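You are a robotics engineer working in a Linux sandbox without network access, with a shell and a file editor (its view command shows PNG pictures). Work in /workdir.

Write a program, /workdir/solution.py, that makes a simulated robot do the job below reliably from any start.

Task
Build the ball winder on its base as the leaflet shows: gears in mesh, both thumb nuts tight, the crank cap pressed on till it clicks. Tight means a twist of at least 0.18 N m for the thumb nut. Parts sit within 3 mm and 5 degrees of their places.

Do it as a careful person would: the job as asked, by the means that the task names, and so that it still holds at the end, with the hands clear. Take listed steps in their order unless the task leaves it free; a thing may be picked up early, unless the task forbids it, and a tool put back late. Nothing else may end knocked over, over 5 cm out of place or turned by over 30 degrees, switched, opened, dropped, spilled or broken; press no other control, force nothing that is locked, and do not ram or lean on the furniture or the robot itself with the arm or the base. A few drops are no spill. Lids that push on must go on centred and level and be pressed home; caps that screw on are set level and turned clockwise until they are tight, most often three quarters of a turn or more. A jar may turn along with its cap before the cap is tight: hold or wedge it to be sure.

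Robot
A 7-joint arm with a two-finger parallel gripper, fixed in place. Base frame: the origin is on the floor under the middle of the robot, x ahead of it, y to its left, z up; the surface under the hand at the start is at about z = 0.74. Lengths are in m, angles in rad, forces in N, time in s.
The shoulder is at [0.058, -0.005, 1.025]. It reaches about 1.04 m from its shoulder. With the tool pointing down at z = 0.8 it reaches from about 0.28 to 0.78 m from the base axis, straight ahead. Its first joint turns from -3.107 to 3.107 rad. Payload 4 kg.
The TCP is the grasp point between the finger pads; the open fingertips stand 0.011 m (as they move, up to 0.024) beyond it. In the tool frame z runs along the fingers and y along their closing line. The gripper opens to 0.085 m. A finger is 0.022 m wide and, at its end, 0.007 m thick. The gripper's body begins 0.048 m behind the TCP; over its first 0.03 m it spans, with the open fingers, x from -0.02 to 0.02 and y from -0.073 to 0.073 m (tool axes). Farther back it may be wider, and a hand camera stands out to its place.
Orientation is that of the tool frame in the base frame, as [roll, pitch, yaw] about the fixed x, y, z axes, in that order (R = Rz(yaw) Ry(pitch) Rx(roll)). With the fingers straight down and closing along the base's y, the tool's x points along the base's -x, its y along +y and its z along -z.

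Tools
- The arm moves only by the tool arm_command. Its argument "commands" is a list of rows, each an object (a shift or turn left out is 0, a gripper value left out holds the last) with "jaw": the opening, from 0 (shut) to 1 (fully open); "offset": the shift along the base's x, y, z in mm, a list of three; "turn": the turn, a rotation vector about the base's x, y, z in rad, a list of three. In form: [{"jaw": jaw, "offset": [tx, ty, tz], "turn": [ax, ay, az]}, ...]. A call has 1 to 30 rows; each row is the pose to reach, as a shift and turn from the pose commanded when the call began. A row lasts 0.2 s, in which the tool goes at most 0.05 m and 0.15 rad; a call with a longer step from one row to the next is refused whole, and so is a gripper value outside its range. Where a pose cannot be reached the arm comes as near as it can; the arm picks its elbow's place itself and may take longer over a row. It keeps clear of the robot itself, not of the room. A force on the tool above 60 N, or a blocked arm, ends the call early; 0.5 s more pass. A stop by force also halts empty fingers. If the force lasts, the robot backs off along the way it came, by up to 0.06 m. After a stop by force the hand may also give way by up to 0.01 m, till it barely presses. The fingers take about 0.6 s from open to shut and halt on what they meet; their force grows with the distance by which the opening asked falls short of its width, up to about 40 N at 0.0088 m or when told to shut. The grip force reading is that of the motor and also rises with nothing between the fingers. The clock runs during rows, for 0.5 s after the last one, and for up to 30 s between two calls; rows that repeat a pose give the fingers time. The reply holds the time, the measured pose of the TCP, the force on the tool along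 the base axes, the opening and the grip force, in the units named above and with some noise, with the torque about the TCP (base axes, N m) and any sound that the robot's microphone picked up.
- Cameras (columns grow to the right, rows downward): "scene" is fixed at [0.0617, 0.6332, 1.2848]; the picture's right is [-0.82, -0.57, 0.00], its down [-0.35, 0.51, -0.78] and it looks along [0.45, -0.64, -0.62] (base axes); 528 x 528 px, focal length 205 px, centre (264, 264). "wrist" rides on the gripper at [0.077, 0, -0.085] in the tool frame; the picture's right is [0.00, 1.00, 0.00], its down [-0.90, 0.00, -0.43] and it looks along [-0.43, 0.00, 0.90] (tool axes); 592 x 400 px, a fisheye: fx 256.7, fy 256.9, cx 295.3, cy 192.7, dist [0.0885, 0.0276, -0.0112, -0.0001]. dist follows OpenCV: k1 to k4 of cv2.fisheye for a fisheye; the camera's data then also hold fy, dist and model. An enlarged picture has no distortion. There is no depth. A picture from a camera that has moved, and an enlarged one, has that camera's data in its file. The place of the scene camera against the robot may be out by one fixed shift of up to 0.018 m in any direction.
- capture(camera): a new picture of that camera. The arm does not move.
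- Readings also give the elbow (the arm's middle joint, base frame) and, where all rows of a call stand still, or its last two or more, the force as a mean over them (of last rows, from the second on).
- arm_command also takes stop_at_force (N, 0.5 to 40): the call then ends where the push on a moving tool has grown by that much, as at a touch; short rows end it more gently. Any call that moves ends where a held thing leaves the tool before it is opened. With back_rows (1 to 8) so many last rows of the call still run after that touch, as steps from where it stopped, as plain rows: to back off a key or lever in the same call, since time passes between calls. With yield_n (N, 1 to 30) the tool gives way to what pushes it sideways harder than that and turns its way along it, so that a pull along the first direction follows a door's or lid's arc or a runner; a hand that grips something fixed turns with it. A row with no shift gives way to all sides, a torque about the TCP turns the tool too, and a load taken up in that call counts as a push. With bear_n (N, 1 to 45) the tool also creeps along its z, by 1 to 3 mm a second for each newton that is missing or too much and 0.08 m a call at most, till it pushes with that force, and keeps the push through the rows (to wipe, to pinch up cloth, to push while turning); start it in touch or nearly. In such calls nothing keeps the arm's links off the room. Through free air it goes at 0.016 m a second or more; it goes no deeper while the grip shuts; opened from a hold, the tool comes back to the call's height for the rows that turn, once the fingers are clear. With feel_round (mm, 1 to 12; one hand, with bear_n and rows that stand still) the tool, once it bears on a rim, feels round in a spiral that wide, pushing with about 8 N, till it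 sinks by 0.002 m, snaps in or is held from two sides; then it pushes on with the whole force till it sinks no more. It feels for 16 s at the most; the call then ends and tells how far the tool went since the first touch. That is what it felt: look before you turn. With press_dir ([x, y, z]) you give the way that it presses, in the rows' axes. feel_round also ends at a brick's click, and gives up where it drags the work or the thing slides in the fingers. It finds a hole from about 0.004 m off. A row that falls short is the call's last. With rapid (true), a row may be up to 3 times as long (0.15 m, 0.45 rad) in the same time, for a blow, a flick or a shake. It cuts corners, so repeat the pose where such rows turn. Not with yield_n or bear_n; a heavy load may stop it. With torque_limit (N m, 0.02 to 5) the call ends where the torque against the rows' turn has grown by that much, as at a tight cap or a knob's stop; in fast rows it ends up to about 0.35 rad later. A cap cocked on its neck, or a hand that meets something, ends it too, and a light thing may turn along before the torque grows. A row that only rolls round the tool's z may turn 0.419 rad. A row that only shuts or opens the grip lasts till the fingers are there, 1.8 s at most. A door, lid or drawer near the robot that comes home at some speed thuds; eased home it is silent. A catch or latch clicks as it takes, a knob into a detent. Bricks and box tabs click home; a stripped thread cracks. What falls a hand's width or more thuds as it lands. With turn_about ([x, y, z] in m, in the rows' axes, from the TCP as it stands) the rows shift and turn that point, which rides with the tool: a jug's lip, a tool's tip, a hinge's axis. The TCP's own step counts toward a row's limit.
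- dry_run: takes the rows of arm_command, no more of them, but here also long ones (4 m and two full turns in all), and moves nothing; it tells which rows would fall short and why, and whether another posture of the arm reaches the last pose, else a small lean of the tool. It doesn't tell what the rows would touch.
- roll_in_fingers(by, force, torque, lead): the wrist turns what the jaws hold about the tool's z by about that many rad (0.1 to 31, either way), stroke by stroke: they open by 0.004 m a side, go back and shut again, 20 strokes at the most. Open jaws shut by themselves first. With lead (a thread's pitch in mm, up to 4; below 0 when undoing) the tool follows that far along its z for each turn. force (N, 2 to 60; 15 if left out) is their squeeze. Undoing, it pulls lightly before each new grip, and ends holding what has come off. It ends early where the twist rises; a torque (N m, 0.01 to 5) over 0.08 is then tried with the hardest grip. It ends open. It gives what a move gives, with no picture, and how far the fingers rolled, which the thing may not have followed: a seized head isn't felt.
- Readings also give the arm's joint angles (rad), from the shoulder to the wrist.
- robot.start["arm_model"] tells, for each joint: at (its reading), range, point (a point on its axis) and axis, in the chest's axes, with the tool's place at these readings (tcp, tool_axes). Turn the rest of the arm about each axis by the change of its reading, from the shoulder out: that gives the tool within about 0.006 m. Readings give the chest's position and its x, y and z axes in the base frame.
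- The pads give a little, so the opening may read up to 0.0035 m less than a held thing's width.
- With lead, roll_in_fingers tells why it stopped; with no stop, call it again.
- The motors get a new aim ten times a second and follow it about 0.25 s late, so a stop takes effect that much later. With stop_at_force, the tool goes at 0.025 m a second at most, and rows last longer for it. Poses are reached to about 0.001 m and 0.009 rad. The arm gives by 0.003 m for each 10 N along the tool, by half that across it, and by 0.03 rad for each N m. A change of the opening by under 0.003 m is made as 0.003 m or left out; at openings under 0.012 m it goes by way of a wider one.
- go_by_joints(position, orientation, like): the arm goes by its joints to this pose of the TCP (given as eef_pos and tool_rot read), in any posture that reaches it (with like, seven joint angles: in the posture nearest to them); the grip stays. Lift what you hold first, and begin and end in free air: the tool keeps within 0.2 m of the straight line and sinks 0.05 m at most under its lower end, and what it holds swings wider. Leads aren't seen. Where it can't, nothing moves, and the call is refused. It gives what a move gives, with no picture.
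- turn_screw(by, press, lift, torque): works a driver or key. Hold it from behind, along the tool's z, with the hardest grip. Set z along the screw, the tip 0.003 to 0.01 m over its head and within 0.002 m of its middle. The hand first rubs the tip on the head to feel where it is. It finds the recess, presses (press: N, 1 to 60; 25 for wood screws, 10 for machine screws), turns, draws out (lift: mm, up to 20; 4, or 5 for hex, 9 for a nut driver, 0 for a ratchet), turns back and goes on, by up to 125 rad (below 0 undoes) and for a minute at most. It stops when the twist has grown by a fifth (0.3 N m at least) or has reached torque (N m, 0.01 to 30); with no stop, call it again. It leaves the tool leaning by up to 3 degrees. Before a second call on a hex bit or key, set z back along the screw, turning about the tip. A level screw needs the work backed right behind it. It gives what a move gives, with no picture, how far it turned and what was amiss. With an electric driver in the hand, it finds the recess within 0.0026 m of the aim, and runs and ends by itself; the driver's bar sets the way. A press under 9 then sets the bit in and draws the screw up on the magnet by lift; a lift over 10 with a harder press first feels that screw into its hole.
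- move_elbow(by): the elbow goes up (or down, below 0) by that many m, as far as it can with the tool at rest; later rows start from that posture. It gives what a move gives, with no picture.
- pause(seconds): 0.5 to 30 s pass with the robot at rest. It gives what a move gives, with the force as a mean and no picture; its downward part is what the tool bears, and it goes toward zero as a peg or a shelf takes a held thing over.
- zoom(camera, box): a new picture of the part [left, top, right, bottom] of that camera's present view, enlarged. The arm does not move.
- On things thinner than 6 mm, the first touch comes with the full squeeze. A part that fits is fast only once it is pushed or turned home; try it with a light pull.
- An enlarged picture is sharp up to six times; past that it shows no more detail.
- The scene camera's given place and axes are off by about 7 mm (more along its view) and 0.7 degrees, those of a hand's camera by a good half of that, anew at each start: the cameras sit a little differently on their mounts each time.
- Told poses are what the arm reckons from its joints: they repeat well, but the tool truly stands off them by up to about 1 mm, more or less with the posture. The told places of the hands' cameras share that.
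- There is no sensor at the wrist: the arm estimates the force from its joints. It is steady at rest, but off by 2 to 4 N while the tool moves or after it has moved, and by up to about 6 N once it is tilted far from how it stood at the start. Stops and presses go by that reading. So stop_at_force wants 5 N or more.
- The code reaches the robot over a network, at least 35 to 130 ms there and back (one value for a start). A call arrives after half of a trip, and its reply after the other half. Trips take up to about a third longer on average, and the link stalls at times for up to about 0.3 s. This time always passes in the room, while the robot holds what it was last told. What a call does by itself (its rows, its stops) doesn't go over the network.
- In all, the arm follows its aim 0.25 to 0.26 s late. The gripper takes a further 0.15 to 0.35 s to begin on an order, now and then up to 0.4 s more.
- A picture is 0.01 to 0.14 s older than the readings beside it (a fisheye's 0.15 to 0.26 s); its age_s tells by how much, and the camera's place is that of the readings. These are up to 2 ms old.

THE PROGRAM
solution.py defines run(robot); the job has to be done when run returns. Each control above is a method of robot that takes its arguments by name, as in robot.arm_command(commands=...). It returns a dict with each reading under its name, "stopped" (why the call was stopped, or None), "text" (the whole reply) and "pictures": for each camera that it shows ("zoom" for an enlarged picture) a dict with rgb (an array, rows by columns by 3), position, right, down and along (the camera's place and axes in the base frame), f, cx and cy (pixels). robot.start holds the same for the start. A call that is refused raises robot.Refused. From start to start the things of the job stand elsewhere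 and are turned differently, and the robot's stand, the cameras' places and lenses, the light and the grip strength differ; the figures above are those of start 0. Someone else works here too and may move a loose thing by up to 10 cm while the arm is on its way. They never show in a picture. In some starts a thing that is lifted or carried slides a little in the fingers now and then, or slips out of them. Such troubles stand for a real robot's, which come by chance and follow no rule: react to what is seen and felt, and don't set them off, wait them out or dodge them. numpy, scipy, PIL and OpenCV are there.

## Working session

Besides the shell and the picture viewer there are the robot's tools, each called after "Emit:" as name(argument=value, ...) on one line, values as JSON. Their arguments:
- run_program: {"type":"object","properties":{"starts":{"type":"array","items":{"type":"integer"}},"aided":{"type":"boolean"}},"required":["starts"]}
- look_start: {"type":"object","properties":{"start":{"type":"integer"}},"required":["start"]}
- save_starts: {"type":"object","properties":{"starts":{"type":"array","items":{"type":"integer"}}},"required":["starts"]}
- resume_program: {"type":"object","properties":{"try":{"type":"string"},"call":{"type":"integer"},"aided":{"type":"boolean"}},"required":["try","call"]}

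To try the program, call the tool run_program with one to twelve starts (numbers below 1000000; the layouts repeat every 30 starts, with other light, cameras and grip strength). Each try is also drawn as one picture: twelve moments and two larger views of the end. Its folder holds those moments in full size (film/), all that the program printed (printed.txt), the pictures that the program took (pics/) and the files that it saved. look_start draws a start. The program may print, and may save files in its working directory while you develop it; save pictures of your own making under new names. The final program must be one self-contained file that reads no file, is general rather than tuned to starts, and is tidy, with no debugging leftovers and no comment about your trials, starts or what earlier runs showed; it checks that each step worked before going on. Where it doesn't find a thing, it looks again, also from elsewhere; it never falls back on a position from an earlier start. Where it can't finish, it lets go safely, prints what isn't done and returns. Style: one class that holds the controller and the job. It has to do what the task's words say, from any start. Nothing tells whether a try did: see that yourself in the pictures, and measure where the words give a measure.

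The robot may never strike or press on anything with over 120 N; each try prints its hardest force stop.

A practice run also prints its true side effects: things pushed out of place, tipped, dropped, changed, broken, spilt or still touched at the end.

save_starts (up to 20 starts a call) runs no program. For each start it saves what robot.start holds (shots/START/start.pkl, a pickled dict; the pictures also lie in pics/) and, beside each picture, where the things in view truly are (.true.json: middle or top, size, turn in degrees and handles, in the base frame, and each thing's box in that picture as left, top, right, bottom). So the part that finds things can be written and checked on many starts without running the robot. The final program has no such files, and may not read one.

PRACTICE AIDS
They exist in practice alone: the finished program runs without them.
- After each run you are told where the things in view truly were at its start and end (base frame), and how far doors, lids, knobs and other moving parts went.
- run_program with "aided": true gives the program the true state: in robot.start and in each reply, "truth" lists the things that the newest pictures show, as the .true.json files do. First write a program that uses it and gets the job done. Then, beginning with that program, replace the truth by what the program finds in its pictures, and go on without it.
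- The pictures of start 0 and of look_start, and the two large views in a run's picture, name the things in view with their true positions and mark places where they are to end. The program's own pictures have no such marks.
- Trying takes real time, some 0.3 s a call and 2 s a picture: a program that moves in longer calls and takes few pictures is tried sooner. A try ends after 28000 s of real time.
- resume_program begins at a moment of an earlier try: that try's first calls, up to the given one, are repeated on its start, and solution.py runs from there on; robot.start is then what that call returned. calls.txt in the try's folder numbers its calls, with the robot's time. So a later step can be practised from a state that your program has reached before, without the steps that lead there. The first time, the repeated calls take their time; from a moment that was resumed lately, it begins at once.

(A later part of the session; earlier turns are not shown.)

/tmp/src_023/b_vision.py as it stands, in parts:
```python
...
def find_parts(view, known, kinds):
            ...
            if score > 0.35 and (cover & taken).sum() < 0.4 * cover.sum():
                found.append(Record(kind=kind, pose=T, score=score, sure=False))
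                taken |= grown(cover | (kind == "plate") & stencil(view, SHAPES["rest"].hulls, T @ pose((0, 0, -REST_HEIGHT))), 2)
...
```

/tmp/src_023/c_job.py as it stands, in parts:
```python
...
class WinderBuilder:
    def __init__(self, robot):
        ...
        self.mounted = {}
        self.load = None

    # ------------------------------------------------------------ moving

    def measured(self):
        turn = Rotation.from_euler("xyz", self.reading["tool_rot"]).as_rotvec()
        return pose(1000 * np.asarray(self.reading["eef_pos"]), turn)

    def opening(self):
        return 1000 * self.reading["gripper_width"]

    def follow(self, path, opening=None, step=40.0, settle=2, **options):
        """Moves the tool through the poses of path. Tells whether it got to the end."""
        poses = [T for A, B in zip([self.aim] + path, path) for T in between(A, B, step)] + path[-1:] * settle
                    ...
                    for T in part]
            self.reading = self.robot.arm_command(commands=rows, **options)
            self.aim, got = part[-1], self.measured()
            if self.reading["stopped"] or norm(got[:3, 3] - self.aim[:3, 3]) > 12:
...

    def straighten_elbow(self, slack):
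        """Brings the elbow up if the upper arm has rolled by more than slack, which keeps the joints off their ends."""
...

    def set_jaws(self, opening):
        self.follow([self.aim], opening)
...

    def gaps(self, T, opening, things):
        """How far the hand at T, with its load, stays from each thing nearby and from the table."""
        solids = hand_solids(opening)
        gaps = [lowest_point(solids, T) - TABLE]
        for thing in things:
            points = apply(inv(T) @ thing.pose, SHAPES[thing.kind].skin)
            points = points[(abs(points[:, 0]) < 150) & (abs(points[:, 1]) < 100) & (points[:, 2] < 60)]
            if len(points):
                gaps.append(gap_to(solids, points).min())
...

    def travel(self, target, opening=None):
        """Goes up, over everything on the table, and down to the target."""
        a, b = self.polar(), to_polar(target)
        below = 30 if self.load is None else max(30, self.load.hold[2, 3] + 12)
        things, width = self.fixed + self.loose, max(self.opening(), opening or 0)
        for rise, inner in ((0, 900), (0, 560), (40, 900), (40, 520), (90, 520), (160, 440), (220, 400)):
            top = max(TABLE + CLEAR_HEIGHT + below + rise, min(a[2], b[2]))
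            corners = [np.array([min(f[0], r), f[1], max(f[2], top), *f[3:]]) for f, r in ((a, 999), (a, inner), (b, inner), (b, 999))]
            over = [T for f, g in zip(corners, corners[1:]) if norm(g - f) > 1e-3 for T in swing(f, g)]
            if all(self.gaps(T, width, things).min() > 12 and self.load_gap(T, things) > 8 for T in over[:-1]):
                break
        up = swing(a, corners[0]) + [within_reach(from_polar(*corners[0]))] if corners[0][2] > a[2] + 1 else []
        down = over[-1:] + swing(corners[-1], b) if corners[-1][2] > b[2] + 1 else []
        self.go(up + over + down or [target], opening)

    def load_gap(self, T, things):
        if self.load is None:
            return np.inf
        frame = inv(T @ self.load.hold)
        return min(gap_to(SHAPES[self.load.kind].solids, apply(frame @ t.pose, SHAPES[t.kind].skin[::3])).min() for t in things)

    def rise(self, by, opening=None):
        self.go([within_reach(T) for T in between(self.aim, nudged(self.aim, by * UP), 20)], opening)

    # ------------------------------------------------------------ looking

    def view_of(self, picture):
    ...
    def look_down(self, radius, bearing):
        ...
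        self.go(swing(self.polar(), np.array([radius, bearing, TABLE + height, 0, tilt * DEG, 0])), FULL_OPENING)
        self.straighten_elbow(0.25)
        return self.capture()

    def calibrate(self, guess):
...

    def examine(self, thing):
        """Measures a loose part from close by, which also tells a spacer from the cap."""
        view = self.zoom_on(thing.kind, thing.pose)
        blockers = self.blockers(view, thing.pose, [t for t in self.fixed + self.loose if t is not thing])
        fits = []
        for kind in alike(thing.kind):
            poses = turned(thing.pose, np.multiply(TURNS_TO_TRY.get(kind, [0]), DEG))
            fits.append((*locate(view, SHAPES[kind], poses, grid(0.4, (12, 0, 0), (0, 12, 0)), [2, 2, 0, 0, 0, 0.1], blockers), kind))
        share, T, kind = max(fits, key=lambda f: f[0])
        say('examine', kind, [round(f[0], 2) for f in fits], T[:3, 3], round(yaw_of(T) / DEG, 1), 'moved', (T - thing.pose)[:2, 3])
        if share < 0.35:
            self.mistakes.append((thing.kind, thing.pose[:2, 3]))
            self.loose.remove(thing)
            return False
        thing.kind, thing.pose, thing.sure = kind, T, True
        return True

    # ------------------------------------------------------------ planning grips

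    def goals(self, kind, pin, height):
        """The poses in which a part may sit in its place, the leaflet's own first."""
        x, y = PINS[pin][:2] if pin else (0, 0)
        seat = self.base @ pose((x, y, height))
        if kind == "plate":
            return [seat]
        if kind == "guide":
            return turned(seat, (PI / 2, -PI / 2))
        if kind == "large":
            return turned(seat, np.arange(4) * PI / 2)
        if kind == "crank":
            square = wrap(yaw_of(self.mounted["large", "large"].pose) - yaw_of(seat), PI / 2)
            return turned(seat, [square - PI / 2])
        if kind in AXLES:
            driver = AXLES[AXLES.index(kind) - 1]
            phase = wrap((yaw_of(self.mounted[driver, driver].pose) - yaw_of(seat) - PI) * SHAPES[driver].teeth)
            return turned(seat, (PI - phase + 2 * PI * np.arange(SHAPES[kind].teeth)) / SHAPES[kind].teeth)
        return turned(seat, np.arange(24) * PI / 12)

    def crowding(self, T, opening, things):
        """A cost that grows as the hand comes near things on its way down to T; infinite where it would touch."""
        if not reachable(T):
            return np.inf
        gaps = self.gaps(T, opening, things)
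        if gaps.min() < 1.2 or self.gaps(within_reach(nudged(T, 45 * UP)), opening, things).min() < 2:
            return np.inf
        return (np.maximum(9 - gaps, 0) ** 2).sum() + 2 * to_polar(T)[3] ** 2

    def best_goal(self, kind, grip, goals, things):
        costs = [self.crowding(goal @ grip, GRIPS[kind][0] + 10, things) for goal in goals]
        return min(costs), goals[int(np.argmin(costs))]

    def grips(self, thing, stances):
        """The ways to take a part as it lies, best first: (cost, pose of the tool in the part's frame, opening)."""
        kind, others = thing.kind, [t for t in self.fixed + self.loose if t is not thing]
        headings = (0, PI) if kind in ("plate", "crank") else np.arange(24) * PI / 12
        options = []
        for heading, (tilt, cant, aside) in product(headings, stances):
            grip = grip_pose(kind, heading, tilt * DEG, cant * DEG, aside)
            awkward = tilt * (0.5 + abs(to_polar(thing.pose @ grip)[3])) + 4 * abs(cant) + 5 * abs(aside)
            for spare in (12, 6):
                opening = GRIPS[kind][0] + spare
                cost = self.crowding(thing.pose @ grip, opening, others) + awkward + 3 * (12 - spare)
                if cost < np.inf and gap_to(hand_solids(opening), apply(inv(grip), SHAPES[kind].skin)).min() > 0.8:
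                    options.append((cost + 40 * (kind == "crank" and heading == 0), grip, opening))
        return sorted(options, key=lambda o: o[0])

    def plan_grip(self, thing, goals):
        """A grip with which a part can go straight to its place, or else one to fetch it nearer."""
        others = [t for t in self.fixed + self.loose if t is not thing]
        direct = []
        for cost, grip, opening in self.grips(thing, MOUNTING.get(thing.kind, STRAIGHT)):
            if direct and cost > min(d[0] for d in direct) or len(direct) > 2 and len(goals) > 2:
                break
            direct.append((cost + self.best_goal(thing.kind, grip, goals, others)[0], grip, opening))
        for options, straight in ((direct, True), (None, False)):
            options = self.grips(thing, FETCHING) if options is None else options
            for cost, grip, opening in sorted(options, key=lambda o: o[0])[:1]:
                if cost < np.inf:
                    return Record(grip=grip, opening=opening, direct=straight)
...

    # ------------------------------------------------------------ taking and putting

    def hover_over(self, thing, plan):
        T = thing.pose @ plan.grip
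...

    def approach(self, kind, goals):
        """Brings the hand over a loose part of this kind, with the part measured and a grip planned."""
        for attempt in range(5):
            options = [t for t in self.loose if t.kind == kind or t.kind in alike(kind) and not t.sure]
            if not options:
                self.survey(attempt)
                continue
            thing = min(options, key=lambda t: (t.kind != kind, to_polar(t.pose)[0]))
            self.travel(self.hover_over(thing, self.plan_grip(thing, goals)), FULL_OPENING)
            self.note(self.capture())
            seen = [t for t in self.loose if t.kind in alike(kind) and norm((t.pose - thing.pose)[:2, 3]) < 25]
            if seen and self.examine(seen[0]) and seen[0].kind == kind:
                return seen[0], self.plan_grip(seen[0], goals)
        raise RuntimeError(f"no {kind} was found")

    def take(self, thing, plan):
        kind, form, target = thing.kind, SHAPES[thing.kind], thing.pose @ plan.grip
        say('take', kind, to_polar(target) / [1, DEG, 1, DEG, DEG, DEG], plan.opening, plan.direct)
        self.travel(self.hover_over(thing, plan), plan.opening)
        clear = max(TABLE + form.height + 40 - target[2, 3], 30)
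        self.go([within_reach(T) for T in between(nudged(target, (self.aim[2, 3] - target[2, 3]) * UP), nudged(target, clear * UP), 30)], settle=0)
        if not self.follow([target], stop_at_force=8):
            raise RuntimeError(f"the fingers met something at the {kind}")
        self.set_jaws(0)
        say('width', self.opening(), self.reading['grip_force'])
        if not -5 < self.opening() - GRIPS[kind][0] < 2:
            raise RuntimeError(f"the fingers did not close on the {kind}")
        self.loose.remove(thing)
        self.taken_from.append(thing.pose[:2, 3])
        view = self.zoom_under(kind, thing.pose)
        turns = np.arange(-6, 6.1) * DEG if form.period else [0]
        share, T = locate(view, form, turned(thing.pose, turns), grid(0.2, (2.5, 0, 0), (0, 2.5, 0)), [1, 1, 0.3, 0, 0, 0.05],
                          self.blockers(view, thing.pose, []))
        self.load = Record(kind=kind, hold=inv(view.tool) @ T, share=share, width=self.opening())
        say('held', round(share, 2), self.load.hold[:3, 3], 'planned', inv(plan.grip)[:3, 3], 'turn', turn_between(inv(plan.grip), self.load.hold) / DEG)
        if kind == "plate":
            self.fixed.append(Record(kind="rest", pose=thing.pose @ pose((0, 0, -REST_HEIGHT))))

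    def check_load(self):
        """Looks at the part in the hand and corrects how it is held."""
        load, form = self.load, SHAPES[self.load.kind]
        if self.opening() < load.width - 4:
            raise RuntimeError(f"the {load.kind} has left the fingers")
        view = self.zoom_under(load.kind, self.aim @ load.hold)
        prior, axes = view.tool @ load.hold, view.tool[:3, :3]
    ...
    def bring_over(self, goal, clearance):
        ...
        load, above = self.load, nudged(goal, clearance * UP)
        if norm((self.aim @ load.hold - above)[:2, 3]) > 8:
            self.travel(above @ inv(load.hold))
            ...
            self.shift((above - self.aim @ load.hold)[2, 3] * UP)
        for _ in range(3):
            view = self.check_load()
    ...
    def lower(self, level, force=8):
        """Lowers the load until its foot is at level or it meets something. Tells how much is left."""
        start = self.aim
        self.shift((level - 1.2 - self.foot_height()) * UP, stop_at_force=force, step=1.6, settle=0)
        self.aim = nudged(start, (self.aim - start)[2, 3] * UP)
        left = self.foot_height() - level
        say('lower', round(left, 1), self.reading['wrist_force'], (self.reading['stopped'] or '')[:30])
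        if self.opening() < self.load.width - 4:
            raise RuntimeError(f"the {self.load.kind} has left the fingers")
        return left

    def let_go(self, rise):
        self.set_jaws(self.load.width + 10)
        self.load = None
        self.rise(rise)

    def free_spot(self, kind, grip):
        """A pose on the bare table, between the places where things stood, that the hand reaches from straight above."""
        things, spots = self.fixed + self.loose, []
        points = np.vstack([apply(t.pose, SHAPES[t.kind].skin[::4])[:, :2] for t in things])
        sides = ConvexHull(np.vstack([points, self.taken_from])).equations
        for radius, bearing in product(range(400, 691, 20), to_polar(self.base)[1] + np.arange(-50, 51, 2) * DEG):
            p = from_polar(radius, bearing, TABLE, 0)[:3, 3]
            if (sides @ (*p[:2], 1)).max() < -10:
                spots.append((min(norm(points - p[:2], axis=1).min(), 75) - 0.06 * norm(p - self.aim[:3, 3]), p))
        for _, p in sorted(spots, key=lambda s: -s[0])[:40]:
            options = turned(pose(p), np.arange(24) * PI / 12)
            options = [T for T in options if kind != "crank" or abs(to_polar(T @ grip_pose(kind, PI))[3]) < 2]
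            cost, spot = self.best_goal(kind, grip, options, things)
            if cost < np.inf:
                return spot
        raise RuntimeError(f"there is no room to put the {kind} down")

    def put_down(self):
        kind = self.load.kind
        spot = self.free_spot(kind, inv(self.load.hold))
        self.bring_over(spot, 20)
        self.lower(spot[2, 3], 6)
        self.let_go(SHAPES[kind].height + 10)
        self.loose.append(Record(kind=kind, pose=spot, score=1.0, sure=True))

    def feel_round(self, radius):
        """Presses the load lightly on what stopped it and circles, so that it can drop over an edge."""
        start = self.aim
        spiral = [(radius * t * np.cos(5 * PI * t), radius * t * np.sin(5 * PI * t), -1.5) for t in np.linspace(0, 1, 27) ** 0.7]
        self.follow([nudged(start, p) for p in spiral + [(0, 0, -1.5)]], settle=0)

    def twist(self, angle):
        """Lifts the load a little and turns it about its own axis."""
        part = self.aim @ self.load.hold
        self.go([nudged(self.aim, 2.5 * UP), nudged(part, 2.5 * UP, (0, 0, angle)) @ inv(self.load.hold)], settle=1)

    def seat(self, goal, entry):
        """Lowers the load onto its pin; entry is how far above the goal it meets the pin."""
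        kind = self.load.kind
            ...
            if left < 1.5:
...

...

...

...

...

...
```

```bash
cd /workdir && python - <<'E'
s=open('src/c_job.py').read()
def rep(a,b):
    global s
    assert s.count(a)==1,(s.count(a),a)
    s=s.replace(a,b)
def between(a,b,new):
    global s
    i=s.index(a); j=s.index(b,i)
    s=s[:i]+new+s[j:]
rep('''        self.load = None

    # ------------------------------------------------------------ moving
''','''        self.load = None
        self.clicked = False

    # ------------------------------------------------------------ moving

    def read(self, reading):
        """Takes in the reply to a move; notices a click, and a load that has gone."""
        self.reading = reading
        self.clicked |= any(row.startswith("heard") and ("snap" in row or "click" in row) for row in reading["text"].splitlines())
        if self.load is not None and ("left the tool" in str(reading["stopped"]) or self.opening() < self.load.width - 4):
            kind, self.load, self.aim = self.load.kind, None, self.measured()
            raise RuntimeError(f"the {kind} has slipped out of the fingers")
''')
rep('''            self.reading = self.robot.arm_command(commands=rows, **options)
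            self.aim, got''','''            self.read(self.robot.arm_command(commands=rows, **options))
            self.aim, got''')
between('    def straighten_elbow','    def set_jaws','''    def straighten_elbow(self):
        """Brings the elbow up if the upper arm has rolled, which keeps the joints off their ends."""
        joints = self.reading["joint angles"]
        if abs(wrap(joints[0] + self.polar()[1])) > PI / 2 and abs(wrap(joints[0] - self.polar()[1])) > PI / 2 or abs(joints[2]) > 2:
            like = [float(self.polar()[1]), 0.5, 0.0, 1.5, 0.0, 1.1, joints[-1]]
            self.read(self.robot.go_by_joints(position=self.reading["eef_pos"], orientation=self.reading["tool_rot"], like=like))
            say('joints', self.reading["joint angles"])
        if abs(self.reading["joint angles"][2]) > 0.25:
            self.read(self.robot.move_elbow(by=0.2))
            say('elbow', self.reading["joint angles"])
        self.aim = self.measured()

''')
between('    def travel(','    def rise(','''    def travel(self, target, opening=None):
        """Goes to the target, or as low over it as is safe, across everything on the table. A load is carried low and gently."""
        points, floor, step = skin(hand_solids(max(self.opening(), opening or 0)), 10.0), TABLE + CLEAR_HEIGHT, 30.0
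        if self.load is not None:
            points, floor, step = np.vstack([points, apply(self.load.hold, SHAPES[self.load.kind].skin)]), TABLE, 20.0
        a, b, clear = self.polar(), to_polar(target), skyline(self.fixed + self.loose)
        routes = []
        for inner in (900, 560, 480, 400):
            corners = [np.array([min(f[0], limit), f[1], floor, *f[3:]]) for f, limit in ((a, 999), (a, inner), (b, inner), (b, 999))]
            route = np.array(corners[:1] + [f for g, h in zip(corners, corners[1:]) if norm(h - g) > 1e-3 for f in stages(g, h, step)])
            for figures, _ in product(route, range(2)):
                placed = apply(within_reach(from_polar(*figures)), points)
                figures[2] += max((np.maximum(clear(placed), TABLE + CARRY_HEIGHT) - placed[:, 2]).max(), 0)
            routes.append(route)
            if route[:, 2].max() < max(route[[0, -1], 2].max(), TABLE + 210) + 1:
                break
        route = min(routes, key=lambda r: r[:, 2].max() + 2 * len(r))
        route[0, 2], route[-1, 2] = max(route[0, 2], a[2]), max(route[-1, 2], b[2])
        apart = np.maximum(abs(np.subtract.outer(range(len(route)), range(len(route)))) - 1, 0)
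        heights = (route[:, 2] - step * apart).max(axis=1)
        end, route[:, 2] = route[-1].copy(), heights
        up = swing(a, route[0], step) if route[0, 2] > a[2] + 1 else []
        down = swing(route[-1], end, step) if route[-1, 2] > end[2] + 1 else []
        self.go(up + [within_reach(from_polar(*figures)) for figures in route] + down, opening, step=1.5 * step)

''')
rep('''    def rise(self, by, opening=None):
        self.go([within_reach(T) for T in between(self.aim, nudged(self.aim, by * UP), 20)], opening)
''','''    def glide(self, target, **options):
        self.go([within_reach(T) for T in between(self.aim, target, 25)], **options)

    def rise(self, by):
        self.glide(nudged(self.aim, by * UP))
''')
rep('''        self.straighten_elbow(0.25)
        return self.capture()
''','''        self.straighten_elbow()
        return self.capture()

    def hover(self, point, aside=0.0):
        """Brings the camera over a point, or aside of it."""
        radius, bearing = to_polar(pose(point))[:2]
        tilt = np.interp(radius, (600, 900), (0, 35)) * DEG
        self.travel(from_polar(max(radius - 130 * np.tan(tilt), 330), bearing + aside / radius, TABLE, 0, tilt), FULL_OPENING)
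''')
between('    def examine(','    # ------------------------------------------------------------ planning','''    def examine(self, thing):
        """Measures a standing part from close by, which also tells a spacer from the cap. Tells whether it fits."""
        view = self.zoom_on(thing.kind, thing.pose)
        blockers = self.blockers(view, thing.pose, [t for t in self.fixed + self.loose if t is not thing])
        fits = []
        for kind in alike(thing.kind):
            poses = turned(thing.pose, np.multiply(TURNS_TO_TRY.get(kind, [0]), DEG))
            fits.append((*locate(view, SHAPES[kind], poses, grid(0.4, (12, 0, 0), (0, 12, 0)), [2, 2, 0, 0, 0, 0.1], blockers), kind))
        share, T, kind = max(fits, key=lambda f: f[0])
        say('examine', kind, [round(f[0], 2) for f in fits], T[:3, 3], round(yaw_of(T) / DEG, 1), 'moved', (T - thing.pose)[:2, 3])
        if share < GOOD_SHARE[kind] - 0.15 * thing.measured:
            return False
        thing.kind, thing.pose, thing.sure = kind, T, True
        return True

    def measure(self, thing):
        """Measures a part that may lie anyhow, from three sides. Tells whether it is there."""
        point, views = apply(thing.pose, SHAPES[thing.kind].middle), []
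        for aside in (140, -140, 0):
            self.hover(point, aside)
            self.capture()
            views.append(self.zoom(point + (SHAPES[thing.kind].radius + 25) * np.vstack([np.eye(3), -np.eye(3)]), 200))
        known = [t for t in self.fixed + self.loose if t is not thing]
        say('measure', thing.kind, point)
        score, T, kind = max(((*fit_anyhow(views, kind, point, known), kind) for kind in alike(thing.kind)), key=lambda f: f[0])
        say('measured', kind, round(score, 2), T[:3, 3], round(lean_of(T) / DEG), round(yaw_of(T) / DEG))
        if score < 0.5:
            self.mistakes.append((thing.kind, thing.pose[:2, 3]))
            self.forget(thing)
            return False
        thing.kind, thing.pose, thing.sure, thing.measured = kind, T, True, True
        if lean_of(T) < 12 * DEG and abs(T[2, 3] - TABLE) < 3:
            thing.pose = upright((*T[:2, 3], TABLE), yaw_of(T))
            self.examine(thing)
        return True

    def forget(self, thing):
        self.loose = [t for t in self.loose if t is not thing]

''')
between('    def crowding(','    # ------------------------------------------------------------ taking','''    def crowding(self, T, opening, things):
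        """A cost that grows as the hand comes near things on its way down to T; infinite where it would touch."""
        if not reachable(T):
            return np.inf
        gaps = self.gaps(T, opening, things)
        if gaps.min() < 1.1 or any(self.gaps(within_reach(backed(T, by)), opening, things).min() < 1.5 for by in (20, 45, 80)):
            return np.inf
        return (np.maximum(9 - gaps, 0) ** 2).sum() + 2 * to_polar(T)[3] ** 2

    def best_goal(self, grip, width, goals, things):
        costs = [self.crowding(goal @ grip, width + 10, things) for goal in goals]
        return min(costs), goals[int(np.argmin(costs))]

    def grips(self, thing, holds, stances):
        """The ways to take a part as it lies that the arm can reach: (awkwardness, the tool's pose in the part's frame, width)."""
        for hold in holds:
            for heading, (tilt, cant, aside), depth in product(hold.headings, stances, hold.depths):
                grip = grip_pose(hold, heading, tilt * DEG, cant * DEG, aside, depth)
                T = thing.pose @ grip
                if T[2, 2] < -0.5 and abs(T[2, 1]) < 0.6 and reachable(T):
                    roll, tilt, cant = abs(to_polar(T)[3:])
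                    cost = (tilt * (0.5 + roll) + 3 * cant) / DEG + 3 * abs(aside) + 6 * (hold.depths[0] - depth)
                    yield cost + 40 * (thing.kind == "crank" and heading == 0), grip, hold.width

    def best_grip(self, thing, options, goals=None):
        """The grip that has most room at the part, and at one of the goals if there are any; None if there is none."""
        others, best = [t for t in self.fixed + self.loose if t is not thing], None
        for awkwardness, grip, width in sorted(options, key=lambda o: o[0]):
            if best is not None and awkwardness > min(best.cost, best.awkwardness + 60):
                break
            for spare in (12, 6):
                cost = awkwardness + 3 * (12 - spare) + self.crowding(thing.pose @ grip, width + spare, others)
                if cost < (np.inf if best is None else best.cost) and all(
                        gap_to(hand_solids(width + spare), apply(inv(T) @ thing.pose, SHAPES[thing.kind].skin)).min() > 0.8
                        for T in (backed(thing.pose @ grip, by) for by in (0, 15, 35))):
                    cost += self.best_goal(grip, width, goals, others)[0] if goals else 0
                    if cost < (np.inf if best is None else best.cost):
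                        best = Record(cost=cost, awkwardness=awkwardness, grip=grip, width=width, opening=width + spare, direct=bool(goals))
        return best

    def plan_grip(self, thing, goals):
        """A grip with which a part can go straight to its place; else one to fetch it nearer or stand it up; else None."""
        kind = thing.kind
        if stands(thing.pose) or kind == "plate" or on_pin(thing, goals[0]) and kind in ("nut", "cap"):
            plan = self.best_grip(thing, self.grips(thing, HOLDS[kind][:1], MOUNTING.get(kind, STRAIGHT)), goals)
            if plan or kind == "plate":
                return plan
        rests = ((cost, grip, width, rest_for(kind, grip)) for cost, grip, width in self.grips(thing, HOLDS[kind], FETCHING))
        return self.best_grip(thing, [(cost + 4 * rest[0] / DEG, grip, width) for cost, grip, width, rest in rests if rest])

''')
between('    def hover_over(','    def check_load(','''    def approach(self, kind, goals):
        """Brings the hand over a loose part of this kind, and measures the part."""
        surveys = 0
        for _ in range(9):
            options = [t for t in self.loose if t.kind == kind or t.kind in alike(kind) and not t.sure]
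            if not options:
                if surveys == 3:
                    break
                self.survey(surveys)
                surveys += 1
                continue
            thing = min(options, key=lambda t: (t.kind != kind, stands(t.pose), to_polar(t.pose)[0]))
            plan = self.plan_grip(thing, goals) if stands(thing.pose) else None
            if plan:
                self.travel(thing.pose @ plan.grip, FULL_OPENING)
            else:
                self.hover(apply(thing.pose, SHAPES[thing.kind].middle))
            self.note(self.capture())
            for seen in [t for t in self.loose if t.kind in alike(kind) and norm((t.pose - thing.pose)[:2, 3]) < 25][:1]:
                if (stands(seen.pose) and self.examine(seen) or self.measure(seen)) and seen.kind == kind:
                    return seen
        raise RuntimeError(f"no {kind} was found")

    def take(self, thing, plan):
        kind, form, target = thing.kind, SHAPES[thing.kind], thing.pose @ plan.grip
        say('take', kind, to_polar(target) / [1, DEG, 1, DEG, DEG, DEG], plan.opening, plan.direct, round(plan.cost))
        ready = backed(target, np.clip(apply(thing.pose, form.skin)[:, 2].max() + 40 - target[2, 3], 30, 80))
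        self.travel(ready, plan.opening)
        self.glide(ready, settle=0)
        if not self.follow([target], stop_at_force=8):
            raise RuntimeError(f"the fingers met something at the {kind}")
        self.set_jaws(0)
        say('width', self.opening(), self.reading['grip_force'])
        if not -5 < self.opening() - plan.width < 3:
            raise RuntimeError(f"the fingers did not close on the {kind}")
        load = Record(kind=kind, hold=inv(plan.grip), share=1.0, width=self.opening())
        if stands(thing.pose):
            view = self.zoom_under(kind, thing.pose)
            turns = np.arange(-6, 6.1) * DEG if form.period else [0]
            load.share, T = locate(view, form, turned(thing.pose, turns), grid(0.2, (2.5, 0, 0), (0, 2.5, 0)),
                                   [1, 1, 0.3, 0, 0, 0.05], self.blockers(view, thing.pose, []))
            load.hold = inv(view.tool) @ T
            say('held', round(load.share, 2), load.hold[:3, 3], 'planned', inv(plan.grip)[:3, 3], 'turn', turn_between(inv(plan.grip), load.hold) / DEG)
            if load.share < 0.35:
                raise RuntimeError(f"the {kind} is not between the fingers")
            self.taken_from.append(thing.pose[:2, 3])
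        self.forget(thing)
        self.load = load
        if kind == "plate" and stands(thing.pose) and thing.pose[2, 3] > TABLE + 1:
            self.fixed.append(Record(kind="rest", pose=thing.pose @ pose((0, 0, -REST_HEIGHT))))

''')
rep('''        if self.opening() < load.width - 4:
            raise RuntimeError(f"the {load.kind} has left the fingers")
''','')
between('''        if norm((self.aim @ load.hold - above)[:2, 3]) > 8:''','        for _ in range(3):','''        if norm((self.aim @ load.hold - above)[:2, 3]) > 8 or norm(turn_between(self.aim @ load.hold, above)) > 0.3:
            self.travel(above @ inv(load.hold))
        if abs((self.aim @ load.hold - above)[2, 3]) > 3:
            self.rise((above - self.aim @ load.hold)[2, 3])
''')
rep('''        if self.opening() < self.load.width - 4:
            raise RuntimeError(f"the {self.load.kind} has left the fingers")
        return left
''','''        return left
''')
between('    def let_go(','    def twist(','''    def let_go(self, rise):
        self.load = None
        self.set_jaws(self.opening() + 11)
        self.rise(rise)

    def free_spot(self, rest):
        """The rest pose of the load, moved to bare table between the places where things stood."""
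        things, spots, grip = self.fixed + self.loose, [], inv(self.load.hold)
        points = np.vstack([apply(t.pose, SHAPES[t.kind].skin[::4])[:, :2] for t in things])
        sides = ConvexHull(np.vstack([points, *self.taken_from])).equations
        lying = lean_of(rest) > 1
        for radius, bearing in product(range(400, 691, 20), to_polar(self.base)[1] + np.arange(-50, 51, 2) * DEG):
            p = from_polar(radius, bearing, 0, 0)[:3, 3]
            room = min(norm(points - p[:2], axis=1).min(), -(sides @ (*p[:2], 1)).max() + 45, 85)
            if room > 50:
                spots.append((room - 0.06 * norm((p - self.aim[:3, 3])[:2]) - 0.3 * lying * abs(radius - 450), p))
        for _, p in sorted(spots, key=lambda s: -s[0]):
            options = turned(nudged(rest, p), np.arange(24) * PI / 12)
            if self.load.kind == "crank" and not lying:
                options = [T for T in options if abs(to_polar(T @ grip_pose(HOLDS["crank"][0], PI))[3]) < 2]
            cost, spot = self.best_goal(grip, self.load.width, options, things)
            if cost < np.inf:
                return spot
        raise RuntimeError(f"there is no room to put the {self.load.kind} down")

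    def put_down(self):
        """Sets the load on the table, on its foot if the grip allows that."""
        kind = self.load.kind
        lean, rest = rest_for(kind, inv(self.load.hold)) or (0, pose((0, 0, TABLE)))
        spot = self.free_spot(rest)
        say('put down', kind, round(lean / DEG), to_polar(spot @ inv(self.load.hold)) / [1, DEG, 1, DEG, DEG, DEG])
        self.bring_over(spot, 20)
        self.lower(spot[2, 3], 6)
        self.let_go(SHAPES[kind].height + 10)
        self.loose.append(loose_part(kind, spot if lean > 1 else upright((*spot[:2, 3], TABLE), yaw_of(spot)), 1.0, True))

    def feel_round(self, radius, swing=0.0):
        """Presses the load lightly on what stopped it, circling and turning to and fro, so that it can drop over an edge."""
        part, grip = self.aim @ self.load.hold, inv(self.load.hold)
        spiral = [nudged(part, (radius * t * np.cos(5 * PI * t), radius * t * np.sin(5 * PI * t), -1.5), (0, 0, swing * np.sin(4 * PI * t)))
                  for t in np.linspace(0, 1, 27) ** 0.7]
        self.follow([T @ grip for T in spiral + [nudged(part, -1.5 * UP)]], settle=0)

''')
between('    def seat(','    def spin(','''    def seat(self, goal, entry):
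        """Lowers the load onto its pin; entry is how far above the goal it meets the pin."""
        kind = self.load.kind
        self.bring_over(goal, entry + 20)
        self.bring_over(goal, entry + 4)
        for attempt in range(20 if kind == "cone" else 12):
            left = self.lower(goal[2, 3], 6 if attempt < 2 else 10)
            if left < 1.5:
                return
            if kind == "cone" and left < 16 and attempt % 2:
                self.twist(22 * DEG * (1 if attempt < 10 else -1))
            elif kind == "cone" and left < 16:
                self.feel_round(0.8, 10 * DEG)
            elif kind == "crank" and left < 16:
                self.twist((-1) ** attempt * (attempt + 1) * 7 * DEG)
            elif kind in AXLES and left < 10:
                self.twist((-1) ** attempt * (attempt + 1) * 0.4 * PI / SHAPES[kind].teeth)
            elif attempt % 2 == 0:
                self.feel_round(1.2 + 0.2 * min(attempt, 10))
            else:
                self.bring_over(goal, left + 4)
        raise RuntimeError(f"the {kind} does not go home")

''')
rep('''        self.reading = self.robot.arm_command(commands=rows, **options)
        self.aim = self.measured() if''','''        self.read(self.robot.arm_command(commands=rows, **options))
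        self.aim = self.measured() if''')
between('    def screw_down(','def run(robot)','''    def screw_down(self, goal):
        """Turns the nut down its stud, stroke by stroke, till it is tight."""
        opening, (radius, bearing) = self.load.width + 8, to_polar(self.aim)[:2]
        height = goal[2, 3] + 4 + fingertip(self.load.width)
        last, first = self.free_arc(from_polar(radius, bearing, height, self.polar()[3]), opening)
        if first - last < 0.5:
            raise RuntimeError("there is no room to turn the nut")
        firm = float(np.clip(0.0125 * self.reading["grip_force"], 0.26, 0.45))
        wound, self.load = 0.0, None
        self.shift(-0.8 * UP)
        while wound < 1.6 * 2 * PI * THREAD_LENGTH / THREAD_PITCH:
            start = self.polar()[3]
            seated = not self.spin(last - start, torque_limit=min(firm - 0.02, 0.3))
            wound += start - self.polar()[3]
            say('stroke', round(wound, 1), self.reading['wrist_force'], self.reading['moment'], self.reading['stopped'])
            self.set_jaws(opening)
            self.spin((max(self.polar()[3], min(first, last + 1.4)) if seated else first) - self.polar()[3])
            self.go([from_polar(radius, bearing, height, self.polar()[3])], settle=0)
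            self.set_jaws(0)
            if seated and not self.spin(max(last - self.polar()[3], -1.4), step=0.1, torque_limit=firm):
                say('tight', firm, self.reading['moment'], self.reading['stopped'])
                if "torque" in self.reading["stopped"]:
                    return
        raise RuntimeError("the nut does not get tight")

    def press_cap(self, goal):
        """Presses the cap on harder and harder, till it clicks."""
        for depth in (4, 6, 8, 10):
            self.lower(goal[2, 3] - depth, 30)
            if self.clicked:
                self.load = None
                return self.shift((goal[2, 3] + 2 + fingertip(20) - self.aim[2, 3]).clip(0) * UP)
        raise RuntimeError("the cap does not click")

    def confirm(self, kind, goal):
        """Looks whether a part that was let go sits in its place. Gives its pose."""
        view, form = self.zoom_under(kind, goal), SHAPES[kind]
        seat = nudged(goal, self.sight_winder(view, kind, goal))
        turns = np.arange(-7, 7.1) * DEG if form.period else [0]
        share, T = locate(view, form, turned(seat, turns), grid(0.4, (0, 0, 10), (0.4, 0, 0), (0, 0.4, 0)),
                          [0.3, 0.3, 1, 0.003, 0.003, 0.05], self.blockers(view, goal, self.fixed))
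        say('confirm', kind, round(share, 2), (T - seat)[:3, 3], round(turn_between(goal, T)[2] / DEG, 1))
        if share < GOOD_SHARE[kind] - 0.1 or abs(T[2, 3] - seat[2, 3]) > 2.5:
            self.loose.append(loose_part(kind, goal, 1.0, True))
            raise RuntimeError(f"the {kind} does not seem to sit in its place")
        return upright(goal[:3, 3] + (T - seat)[:3, 3] * (1, 1, 0), yaw_of(T))

    def fit_part(self, kind, pin, height):
        """One step of the leaflet. Gives the pose in which the part sits."""
        goals = self.goals(kind, pin, height)
        for _ in range(5):
            thing = self.approach(kind, goals)
            started = on_pin(thing, goals[0])
            if started and kind not in ("nut", "cap") and abs(thing.pose[2, 3] - goals[0][2, 3]) < 2.5:
                self.forget(thing)
                return upright(goals[0][:3, 3], yaw_of(thing.pose))
            if started:
                thing.pose = upright((*goals[0][:2, 3], max(thing.pose[2, 3], goals[0][2, 3] + 1)), yaw_of(thing.pose))
            plan = self.plan_grip(thing, goals)
            if plan is None:
                raise RuntimeError(f"there is no room to grip the {kind}")
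            self.take(thing, plan)
            if plan.direct:
                break
            self.put_down()
        else:
            raise RuntimeError(f"the {kind} could not be set up for mounting")
        _, goal = self.best_goal(inv(self.load.hold), self.load.width, goals, self.fixed + self.loose)
        say('goal', to_polar(goal @ inv(self.load.hold)) / [1, DEG, 1, DEG, DEG, DEG])
        entry, hold = PINS[pin or "large"][2] - height, self.load.hold
        loose = {"nut": THREAD_LENGTH, "cap": 1.0}.get(kind, 0)
        if not (started and loose):
            self.clicked = False
            self.seat(nudged(goal, loose * UP), entry - loose)
        if kind == "nut":
            self.screw_down(goal)
        elif kind == "cap":
            self.press_cap(goal)
        goal = upright(goal[:3, 3], yaw_of(self.aim @ hold))
        self.let_go(max(goal[2, 3] + SHAPES[kind].height + 40 - self.aim[2, 3], entry + 15))
        return self.confirm(kind, goal)

    def recover(self):
        """Gets the hand empty and clear after a step went wrong, and looks at what is under it."""
        if self.load is not None:
            self.put_down()
        self.set_jaws(self.opening() + 8)
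        self.rise(max(TABLE + 190 - self.aim[2, 3], 0))
        self.hover(self.aim[:3, 3])
        self.straighten_elbow()
        self.note(self.capture())
        say('recovered', [(t.kind, t.pose[:2, 3].round().tolist(), round(t.score, 2)) for t in self.loose])

    def build(self):
        if self.base is None:
            self.find_base()
            self.find_leaflet()
            self.survey()
        for kind, pin, height in STEPS[len(self.mounted):]:
            say('==', kind, pin, height)
            for attempt in range(5):
                try:
                    if attempt:
                        self.recover()
                    self.mounted[kind, pin] = Record(kind=kind, pose=self.fit_part(kind, pin, height))
                    self.fixed.append(self.mounted[kind, pin])
                    break
                except (RuntimeError, self.robot.Refused) as trouble:
                    say('TROUBLE', trouble)
                    if 'was found' in str(trouble):
                        raise
            else:
                raise RuntimeError('gave up')
        self.rise(60)


''')
open('src/c_job.py','w').write(s)

s=open('src/a_geometry.py').read()
rep('''def alike(kind):''','''def on_pin(thing, seat):
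    """Whether a part sits on the pin of a seat, at whatever height."""
    return norm((thing.pose - seat)[:2, 3]) < 3 and lean_of(thing.pose) < 12 * DEG


def loose_part(kind, T, score, sure=False):
    """An entry of the map; sure once its kind is certain, measured once it was seen from three sides."""
    return Record(kind=kind, pose=T, score=score, sure=sure, measured=False)


def alike(kind):''')
rep('''

def stands(T):''','''
# The share of its edges that a close look meets on a part that is what it seems.
GOOD_SHARE = {"large": 0.5, "middle": 0.5, "small": 0.5, "spacer": 0.65, "plate": 0.5, "nut": 0.62, "crank": 0.42, "cap": 0.65,
              "cone": 0.55, "guide": 0.5}


def stands(T):''')
rep('''    hulls = [skin([s], 12.0) for s in solids]
    return Record(colour=colour, solids=solids, opaque=solids, edges=edges, period=period, teeth=0, skin=skin(solids, 4.0),
                  hulls=hulls, painted=hulls[:painted], middle=skin(solids[:painted]).mean(axis=0), height=max(s[4] for s in solids))''',
'''    hulls, middle = [skin([s], 12.0) for s in solids], skin(solids[:painted]).mean(axis=0)
    return Record(colour=colour, solids=solids, opaque=solids, edges=edges, period=period, teeth=0, skin=skin(solids, 4.0),
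                  hulls=hulls, painted=hulls[:painted], middle=middle, radius=norm(np.vstack(hulls) - middle, axis=1).max(),
                  height=max(s[4] for s in solids))''')
open('src/a_geometry.py','w').write(s)
s=open('src/b_vision.py').read()
rep('found.append(Record(kind=kind, pose=T, score=score, sure=False))','found.append(loose_part(kind, T, score))')
s+='''

def fit_anyhow(views, kind, point, known):
    return 0.0, pose(point)
'''
open('src/b_vision.py','w').write(s)
E
./mk.sh; grep -n "GRIPS\|hover_over" src/*.py
```

```text
1552 solution.py
```

```bash
cd /workdir && python - <<'E'
s=open('src/c_job.py').read()
def rep(a,b):
    global s
    assert s.count(a)==1,(s.count(a),a)
    s=s.replace(a,b)
rep('''        if abs(wrap(joints[0] + self.polar()[1])) > PI / 2 and abs(wrap(joints[0] - self.polar()[1])) > PI / 2 or abs(joints[2]) > 2:''','''        if abs(wrap(joints[0] - self.polar()[1])) > PI / 2:''')
i=s.index('        for depth in (4, 6, 8, 10):'); j=s.index('        raise RuntimeError("the cap does not click")')
s=s[:i]+'''        start = self.aim
        for depth in (6, 9, 12):
            self.follow([nudged(start, -depth * UP)], stop_at_force=35, step=1.6)
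            say('press', self.reading['wrist_force'], self.clicked)
            self.follow([nudged(start, -0.5 * UP)])
            if self.clicked:
                return
'''+s[j:]
rep('def press_cap(self, goal)','def press_cap(self)'); rep('self.press_cap(goal)','self.press_cap()')
open('src/c_job.py','w').write(s)
E
./mk.sh; cat > /tmp/g2.py <<'E'
from dev import *
exec(open('/workdir/src/c_job.py').read())
say=lambda *a: print(*a)
log,n=load('023_start6')
def W(c):
    s=state(n,c); w=WinderBuilder.__new__(WinderBuilder); vars(w).update(vars(s)); return w
import re
txt=open('/workdir/runs/023_start6/say.txt').read()
for m in re.finditer(r'\[(\d+)\] == (\w+) (\w+) (\d+)',txt):
    w=W(int(m.group(1))); kind,pin=m.group(2),m.group(3); pin=None if pin=='None' else pin
    if kind=='guide' or 1:
        h=[x for x in STEPS if x[:2]==(kind,pin)][0][2]
        for th in [t for t in w.loose if t.kind==kind]:
            t0=time.time(); p=w.plan_grip(th,w.goals(kind,pin,h)); t1=time.time()
            w.go=lambda path,*a,**k: print('   path',len(path),np.round([T[2,3]-TABLE for T in path]).astype(int).tolist())
            print(kind,round(t1-t0,1),round(p.cost),p.direct,p.opening,to_polar(th.pose@p.grip)/[1,DEG,1,DEG,DEG,DEG])
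            if p.direct:
                w.aim=th.pose@p.grip; w.load=Record(kind=kind,hold=inv(p.grip),width=p.width); w.reading['gripper_width']=p.width/1000; w.forget(th)
                g=w.best_goal(p.grip,p.width,w.goals(kind,pin,h),w.fixed+w.loose)[1]
                w.travel(nudged(g,(PINS[pin or 'large'][2]-h+20)*UP)@p.grip); w.load=None
E
python /tmp/g2.py
```

```text
1554 solution.py
large 0.2 1 True 36 [678.03  42.72 774.65 -27.72  -0.    -0.  ]
   path 29 [50, 65, 65, 65, 65, 65, 65, 65, 65, 65, 65, 65, 65, 65, 84, 104, 104, 104, 115, 115, 115, 115, 115, 115, 115, 115, 115, 125, 125]
middle 0.7 3 True 30 [507.96  40.48 774.91 -10.48  -0.    -0.  ]
   path 21 [50, 65, 65, 65, 65, 65, 65, 65, 65, 65, 65, 65, 65, 84, 104, 115, 115, 115, 115, 115, 115]
small 2.0 7 True 36 [450.22  23.13 774.65   6.87  -0.    -0.  ]
   path 13 [50, 65, 65, 65, 65, 65, 65, 75, 95, 115, 115, 125, 125]
spacer 4.4 23 True 30 [487.03 -25.09 772.91  25.09  -0.    -0.  ]
   path 14 [48, 63, 63, 63, 63, 63, 63, 63, 63, 73, 93, 102, 112, 112]
plate 0.1 9 True 52 [716.32  30.28 768.69  65.97  -0.    -0.  ]
   path 27 [41, 53, 53, 53, 66, 86, 86, 86, 86, 86, 86, 86, 86, 86, 86, 86, 86, 103, 103, 103, 103, 103, 103, 103, 103, 107, 107]
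nut 2.9 29 True 38 [589.52 -31.07 770.53 -28.93  -0.    -0.  ]
   path 20 [48, 66, 83, 101, 118, 136, 136, 143, 143, 143, 143, 143, 128, 108, 88, 73, 93, 99, 109, 109]
nut 5.6 26 True 38 [447.12  10.21 770.53   4.79  -0.    -0.  ]
   path 14 [46, 61, 61, 61, 61, 61, 62, 68, 87, 96, 96, 99, 109, 109]
nut 2.4 29 True 38 [589.52 -31.07 770.53 -28.93  -0.    -0.  ]
   path 32 [48, 66, 83, 101, 118, 136, 136, 143, 143, 143, 143, 143, 128, 108, 88, 77, 97, 102, 102, 102, 104, 110, 110, 110, 110, 105, 110, 110, 110, 110, 110, 109]
crank 0.1 40 True 39 [491.05 -12.74 768.47 -32.26  -0.    -0.  ]
   path 11 [43, 58, 58, 61, 81, 85, 100, 104, 108, 118, 118]
cap 6.2 52 True 32 [486.91 -24.85 767.84  24.85  -0.    -0.  ]
   path 17 [43, 58, 58, 58, 58, 58, 58, 58, 61, 81, 96, 99, 104, 124, 124, 124, 118]
cone 2.3 12 False 42 [816.21 -26.88 812.83  -3.12  21.    -0.  ]
guide 0.0 1 True 15 [570.11 -25.99 819.35  25.99  -0.    -0.  ]
   path 27 [94, 109, 109, 109, 109, 109, 109, 109, 109, 111, 131, 151, 151, 151, 151, 151, 136, 136, 136, 136, 140, 140, 140, 140, 140, 140, 136]
```

```bash
cd /workdir && python - <<'E'
s=open('src/c_job.py').read()
def rep(a,b):
    global s
    assert s.count(a)==1,(s.count(a),a)
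    s=s.replace(a,b)
i=s.index('    def gaps('); j=s.index('    def travel(')
s=s[:i]+'''    def gaps(self, T, opening, things):
        """How far the hand at T stays from the table and from each thing nearby."""
        solids, frame = hand_solids(opening), inv(T)
        clouds = [apply(frame @ thing.pose, SHAPES[thing.kind].skin) for thing in things]
        clouds = [p[(p[:, 2] < 35) & (abs(p[:, 0]) < np.where(p[:, 2] > -48, 30, 120)) & (abs(p[:, 1]) < 90)] for p in clouds]
        return np.array([lowest_point(solids, T) - TABLE] + [gap_to(solids, p).min() for p in clouds if len(p)])

'''+s[j:]
rep('''        costs = [self.crowding(goal @ grip, width + 10, things) for goal in goals]
''','''        things = [t for t in things if norm((t.pose - goals[0])[:2, 3]) < 150 + SHAPES[t.kind].radius]
        costs = [self.crowding(goal @ grip, width + 10, things) for goal in goals]
''')
rep("best.awkwardness + 60","best.awkwardness + 30")
open('src/c_job.py','w').write(s)
s=open('src/a_geometry.py').read()
rep("                  hulls=[np.vstack([cell, cell * foot]) for cell in cells])","                  hulls=[np.vstack([cell, cell * foot]) for cell in cells], radius=290)")
open('src/a_geometry.py','w').write(s)
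E
./mk.sh; python /tmp/g2.py | grep -v path
```

```text
1551 solution.py
large 0.2 1 True 36 [678.03  42.72 774.65 -27.72  -0.    -0.  ]
middle 0.4 3 True 30 [507.96  40.48 774.91 -10.48  -0.    -0.  ]
small 0.6 7 True 36 [450.22  23.13 774.65   6.87  -0.    -0.  ]
spacer 2.5 23 True 30 [487.03 -25.09 772.91  25.09  -0.    -0.  ]
plate 0.1 9 True 52 [716.32  30.28 768.69  65.97  -0.    -0.  ]
nut 1.3 29 True 38 [589.52 -31.07 770.53 -28.93  -0.    -0.  ]
nut 4.8 26 True 38 [447.12  10.21 770.53   4.79  -0.    -0.  ]
nut 2.0 29 True 38 [589.52 -31.07 770.53 -28.93  -0.    -0.  ]
crank 0.2 40 True 39 [491.05 -12.74 768.47 -32.26  -0.    -0.  ]
cap 5.1 52 True 32 [486.91 -24.85 767.84  24.85  -0.    -0.  ]
cone 2.2 12 False 42 [816.21 -26.88 812.83  -3.12  21.    -0.  ]
guide 0.0 1 True 15 [570.11 -25.99 819.35  25.99  -0.    -0.  ]
```

Emit:
run_program(starts=[2,3,5,7], aided=true)

```text
start 2: the program ran to its end; ended at 648 s after 351 calls; force stops 0; side effects: none; picture: runs/024_start2/film.png
truly, at the start (base frame, m): large gear middle [0.546, -0.054, 0.76], turned 55.0 degrees; middle gear middle [0.652, -0.155, 0.75], turned 171.0 degrees; small gear middle [0.496, -0.24, 0.76], turned -77.0 degrees; bridge plate middle [0.745, -0.25, 0.754], turned -107.0 degrees; spacer middle [0.406, -0.626, 0.752], turned 59.0 degrees; spacer middle [0.323, -0.473, 0.752], turned 96.0 degrees; crank middle [0.605, -0.486, 0.764], turned 19.0 degrees; winding cone middle [0.464, -0.578, 0.784], turned -166.0 degrees; yarn guide middle [0.211, -0.684, 0.791], turned -99.0 degrees; thumb nut middle [0.23, -0.583, 0.747], turned 108.0 degrees; thumb nut middle [0.197, -0.795, 0.747], turned -158.0 degrees; crank cap middle [0.349, -0.612, 0.748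], turned -21.0 degrees
truly, at the end (base frame, m): large gear middle [0.452, -0.446, 0.778], turned 45.0 degrees; middle gear middle [0.497, -0.401, 0.768], turned -144.0 degrees; small gear middle [0.524, -0.375, 0.778], turned 164.0 degrees; bridge plate middle [0.485, -0.414, 0.782], turned -135.0 degrees; spacer middle [0.403, -0.495, 0.768], turned 6.0 degrees; crank middle [0.605, -0.486, 0.764], turned 19.0 degrees; winding cone middle [0.464, -0.578, 0.784], turned -166.0 degrees; yarn guide middle [0.211, -0.684, 0.791], turned -99.0 degrees; thumb nut middle [0.403, -0.495, 0.792], turned 110.0 degrees; thumb nut middle [0.223, -0.64, 0.747], turned 59.0 degrees; crank cap middle [0.349, -0.612, 0.748], turned -21.0 degrees
RuntimeError: no nut was found
cpu 99 calls 351 time 647.7

start 3: the program ran to its end; ended at 364 s after 203 calls; force stops 0; side effects: none; picture: runs/024_start3/film.png
truly, at the start (base frame, m): large gear middle [0.441, 0.216, 0.76], turned -108.0 degrees; middle gear middle [0.54, 0.448, 0.75], turned 178.0 degrees; small gear middle [0.613, 0.344, 0.76], turned 28.0 degrees; bridge plate middle [0.76, 0.34, 0.754], turned -90.0 degrees; spacer middle [0.919, -0.136, 0.752], turned 43.0 degrees; spacer middle [0.704, -0.28, 0.752], turned 21.0 degrees; crank middle [0.521, -0.226, 0.764], turned 69.0 degrees; winding cone middle [0.532, 0.056, 0.784], turned 122.0 degrees; yarn guide middle [0.766, -0.207, 0.791], turned -59.0 degrees; thumb nut middle [0.689, -0.194, 0.747], turned -101.0 degrees; thumb nut middle [0.583, -0.127, 0.747], turned 178.0 degrees; crank cap middle [0.344, -0.111, 0.748], turned 121.0 degrees; leaflet middle [0.907, 0.133, 0.873], turned -91.0 degrees
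truly, at the end (base frame, m): large gear middle [0.635, 0.055, 0.778], turned -90.0 degrees; middle gear middle [0.635, 0.118, 0.768], turned -140.0 degrees; small gear middle [0.635, 0.156, 0.778], turned 90.0 degrees; bridge plate middle [0.76, 0.34, 0.754], turned -90.0 degrees; spacer middle [0.635, -0.014, 0.768], turned -9.0 degrees; crank middle [0.521, -0.226, 0.764], turned 69.0 degrees; winding cone middle [0.532, 0.056, 0.784], turned 122.0 degrees; yarn guide middle [0.766, -0.207, 0.791], turned -59.0 degrees; thumb nut middle [0.689, -0.194, 0.747], turned -101.0 degrees; thumb nut middle [0.583, -0.127, 0.747], turned 178.0 degrees; crank cap middle [0.344, -0.111, 0.748], turned 121.0 degrees
RuntimeError: no spacer was found
cpu 69 calls 203 time 364.2

start 5: the program ran to its end; ended at 910 s after 457 calls; force stops 0; side effects: none; picture: runs/024_start5/film.png
truly, at the start (base frame, m): large gear middle [0.561, 0.136, 0.76], turned 3.0 degrees; middle gear middle [0.373, 0.197, 0.75], turned 41.0 degrees; small gear middle [0.398, 0.016, 0.76], turned -61.0 degrees; bridge plate middle [0.728, 0.158, 0.754], turned -93.0 degrees; spacer middle [0.376, -0.458, 0.752], turned 131.0 degrees; spacer middle [0.486, -0.098, 0.752], turned -177.0 degrees; crank middle [0.713, -0.029, 0.764], turned 80.0 degrees; winding cone middle [0.485, -0.254, 0.784], turned 174.0 degrees; yarn guide middle [0.614, -0.485, 0.791], turned -92.0 degrees; thumb nut middle [0.638, -0.305, 0.747], turned 16.0 degrees; thumb nut middle [0.707, -0.381, 0.747], turned 103.0 degrees; crank cap middle [0.406, -0.152, 0.748], turned 156.0 degrees
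truly, at the end (base frame, m): large gear middle [0.585, -0.145, 0.779], turned 0.0 degrees; middle gear middle [0.585, -0.082, 0.768], turned -59.0 degrees; bridge plate middle [0.586, -0.1, 0.782], turned -90.0 degrees; crank middle [0.564, -0.145, 0.809], turned -180.0 degrees; winding cone middle [0.585, -0.044, 0.83], turned -156.0 degrees; yarn guide middle [0.632, 0.018, 0.807], turned -86.0 degrees; thumb nut middle [0.585, -0.215, 0.792], turned -13.0 degrees; thumb nut middle [0.585, 0.015, 0.792], turned 107.0 degrees; crank cap middle [0.585, -0.145, 0.808], turned -174.0 degrees; plate rest middle [0.728, 0.158, 0.746], turned -93.0 degrees; leaflet middle [0.884, -0.1, 0.873], turned -90.0 degrees
cpu 134 calls 457 time 910.0

start 7: the program ran to its end; ended at 88 s after 30 calls; force stops 0; side effects: none; picture: runs/024_start7/film.png
truly, at the start (base frame, m): large gear middle [0.567, 0.431, 0.76], turned 87.0 degrees; middle gear middle [0.744, 0.519, 0.75], turned -31.0 degrees; small gear middle [0.458, 0.541, 0.76], turned -14.0 degrees; bridge plate middle [0.692, 0.281, 0.754], turned -92.0 degrees; spacer middle [0.51, -0.172, 0.752], turned -56.0 degrees; spacer middle [0.425, -0.207, 0.752], turned 137.0 degrees; crank middle [0.597, -0.364, 0.764], turned -128.0 degrees; winding cone middle [0.778, -0.298, 0.784], turned 170.0 degrees; yarn guide middle [0.678, -0.302, 0.791], turned -117.0 degrees; thumb nut middle [0.681, -0.019, 0.747], turned -68.0 degrees; crank cap middle [0.474, 0.158, 0.748], turned -66.0 degrees
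truly, at the end (base frame, m): large gear middle [0.567, 0.431, 0.76], turned 87.0 degrees; middle gear middle [0.744, 0.519, 0.75], turned -31.0 degrees; small gear middle [0.458, 0.541, 0.76], turned -14.0 degrees; bridge plate middle [0.692, 0.281, 0.754], turned -92.0 degrees; spacer middle [0.51, -0.172, 0.752], turned -56.0 degrees; spacer middle [0.425, -0.207, 0.752], turned 137.0 degrees; crank middle [0.597, -0.364, 0.764], turned -128.0 degrees; winding cone middle [0.778, -0.298, 0.784], turned 170.0 degrees; yarn guide middle [0.678, -0.302, 0.791], turned -117.0 degrees; thumb nut middle [0.681, -0.019, 0.747], turned -68.0 degrees; thumb nut middle [0.693, -0.223, 0.747], turned -19.0 degrees; crank cap middle [0.474, 0.158, 0.748], turned -66.0 degrees; plate rest middle [0.692, 0.281, 0.746], turned -92.0 degrees; leaflet middle [0.864, 0.104, 0.873], turned -91.0 degrees
RuntimeError: the base was not found
cpu 30 calls 30 time 87.8
```

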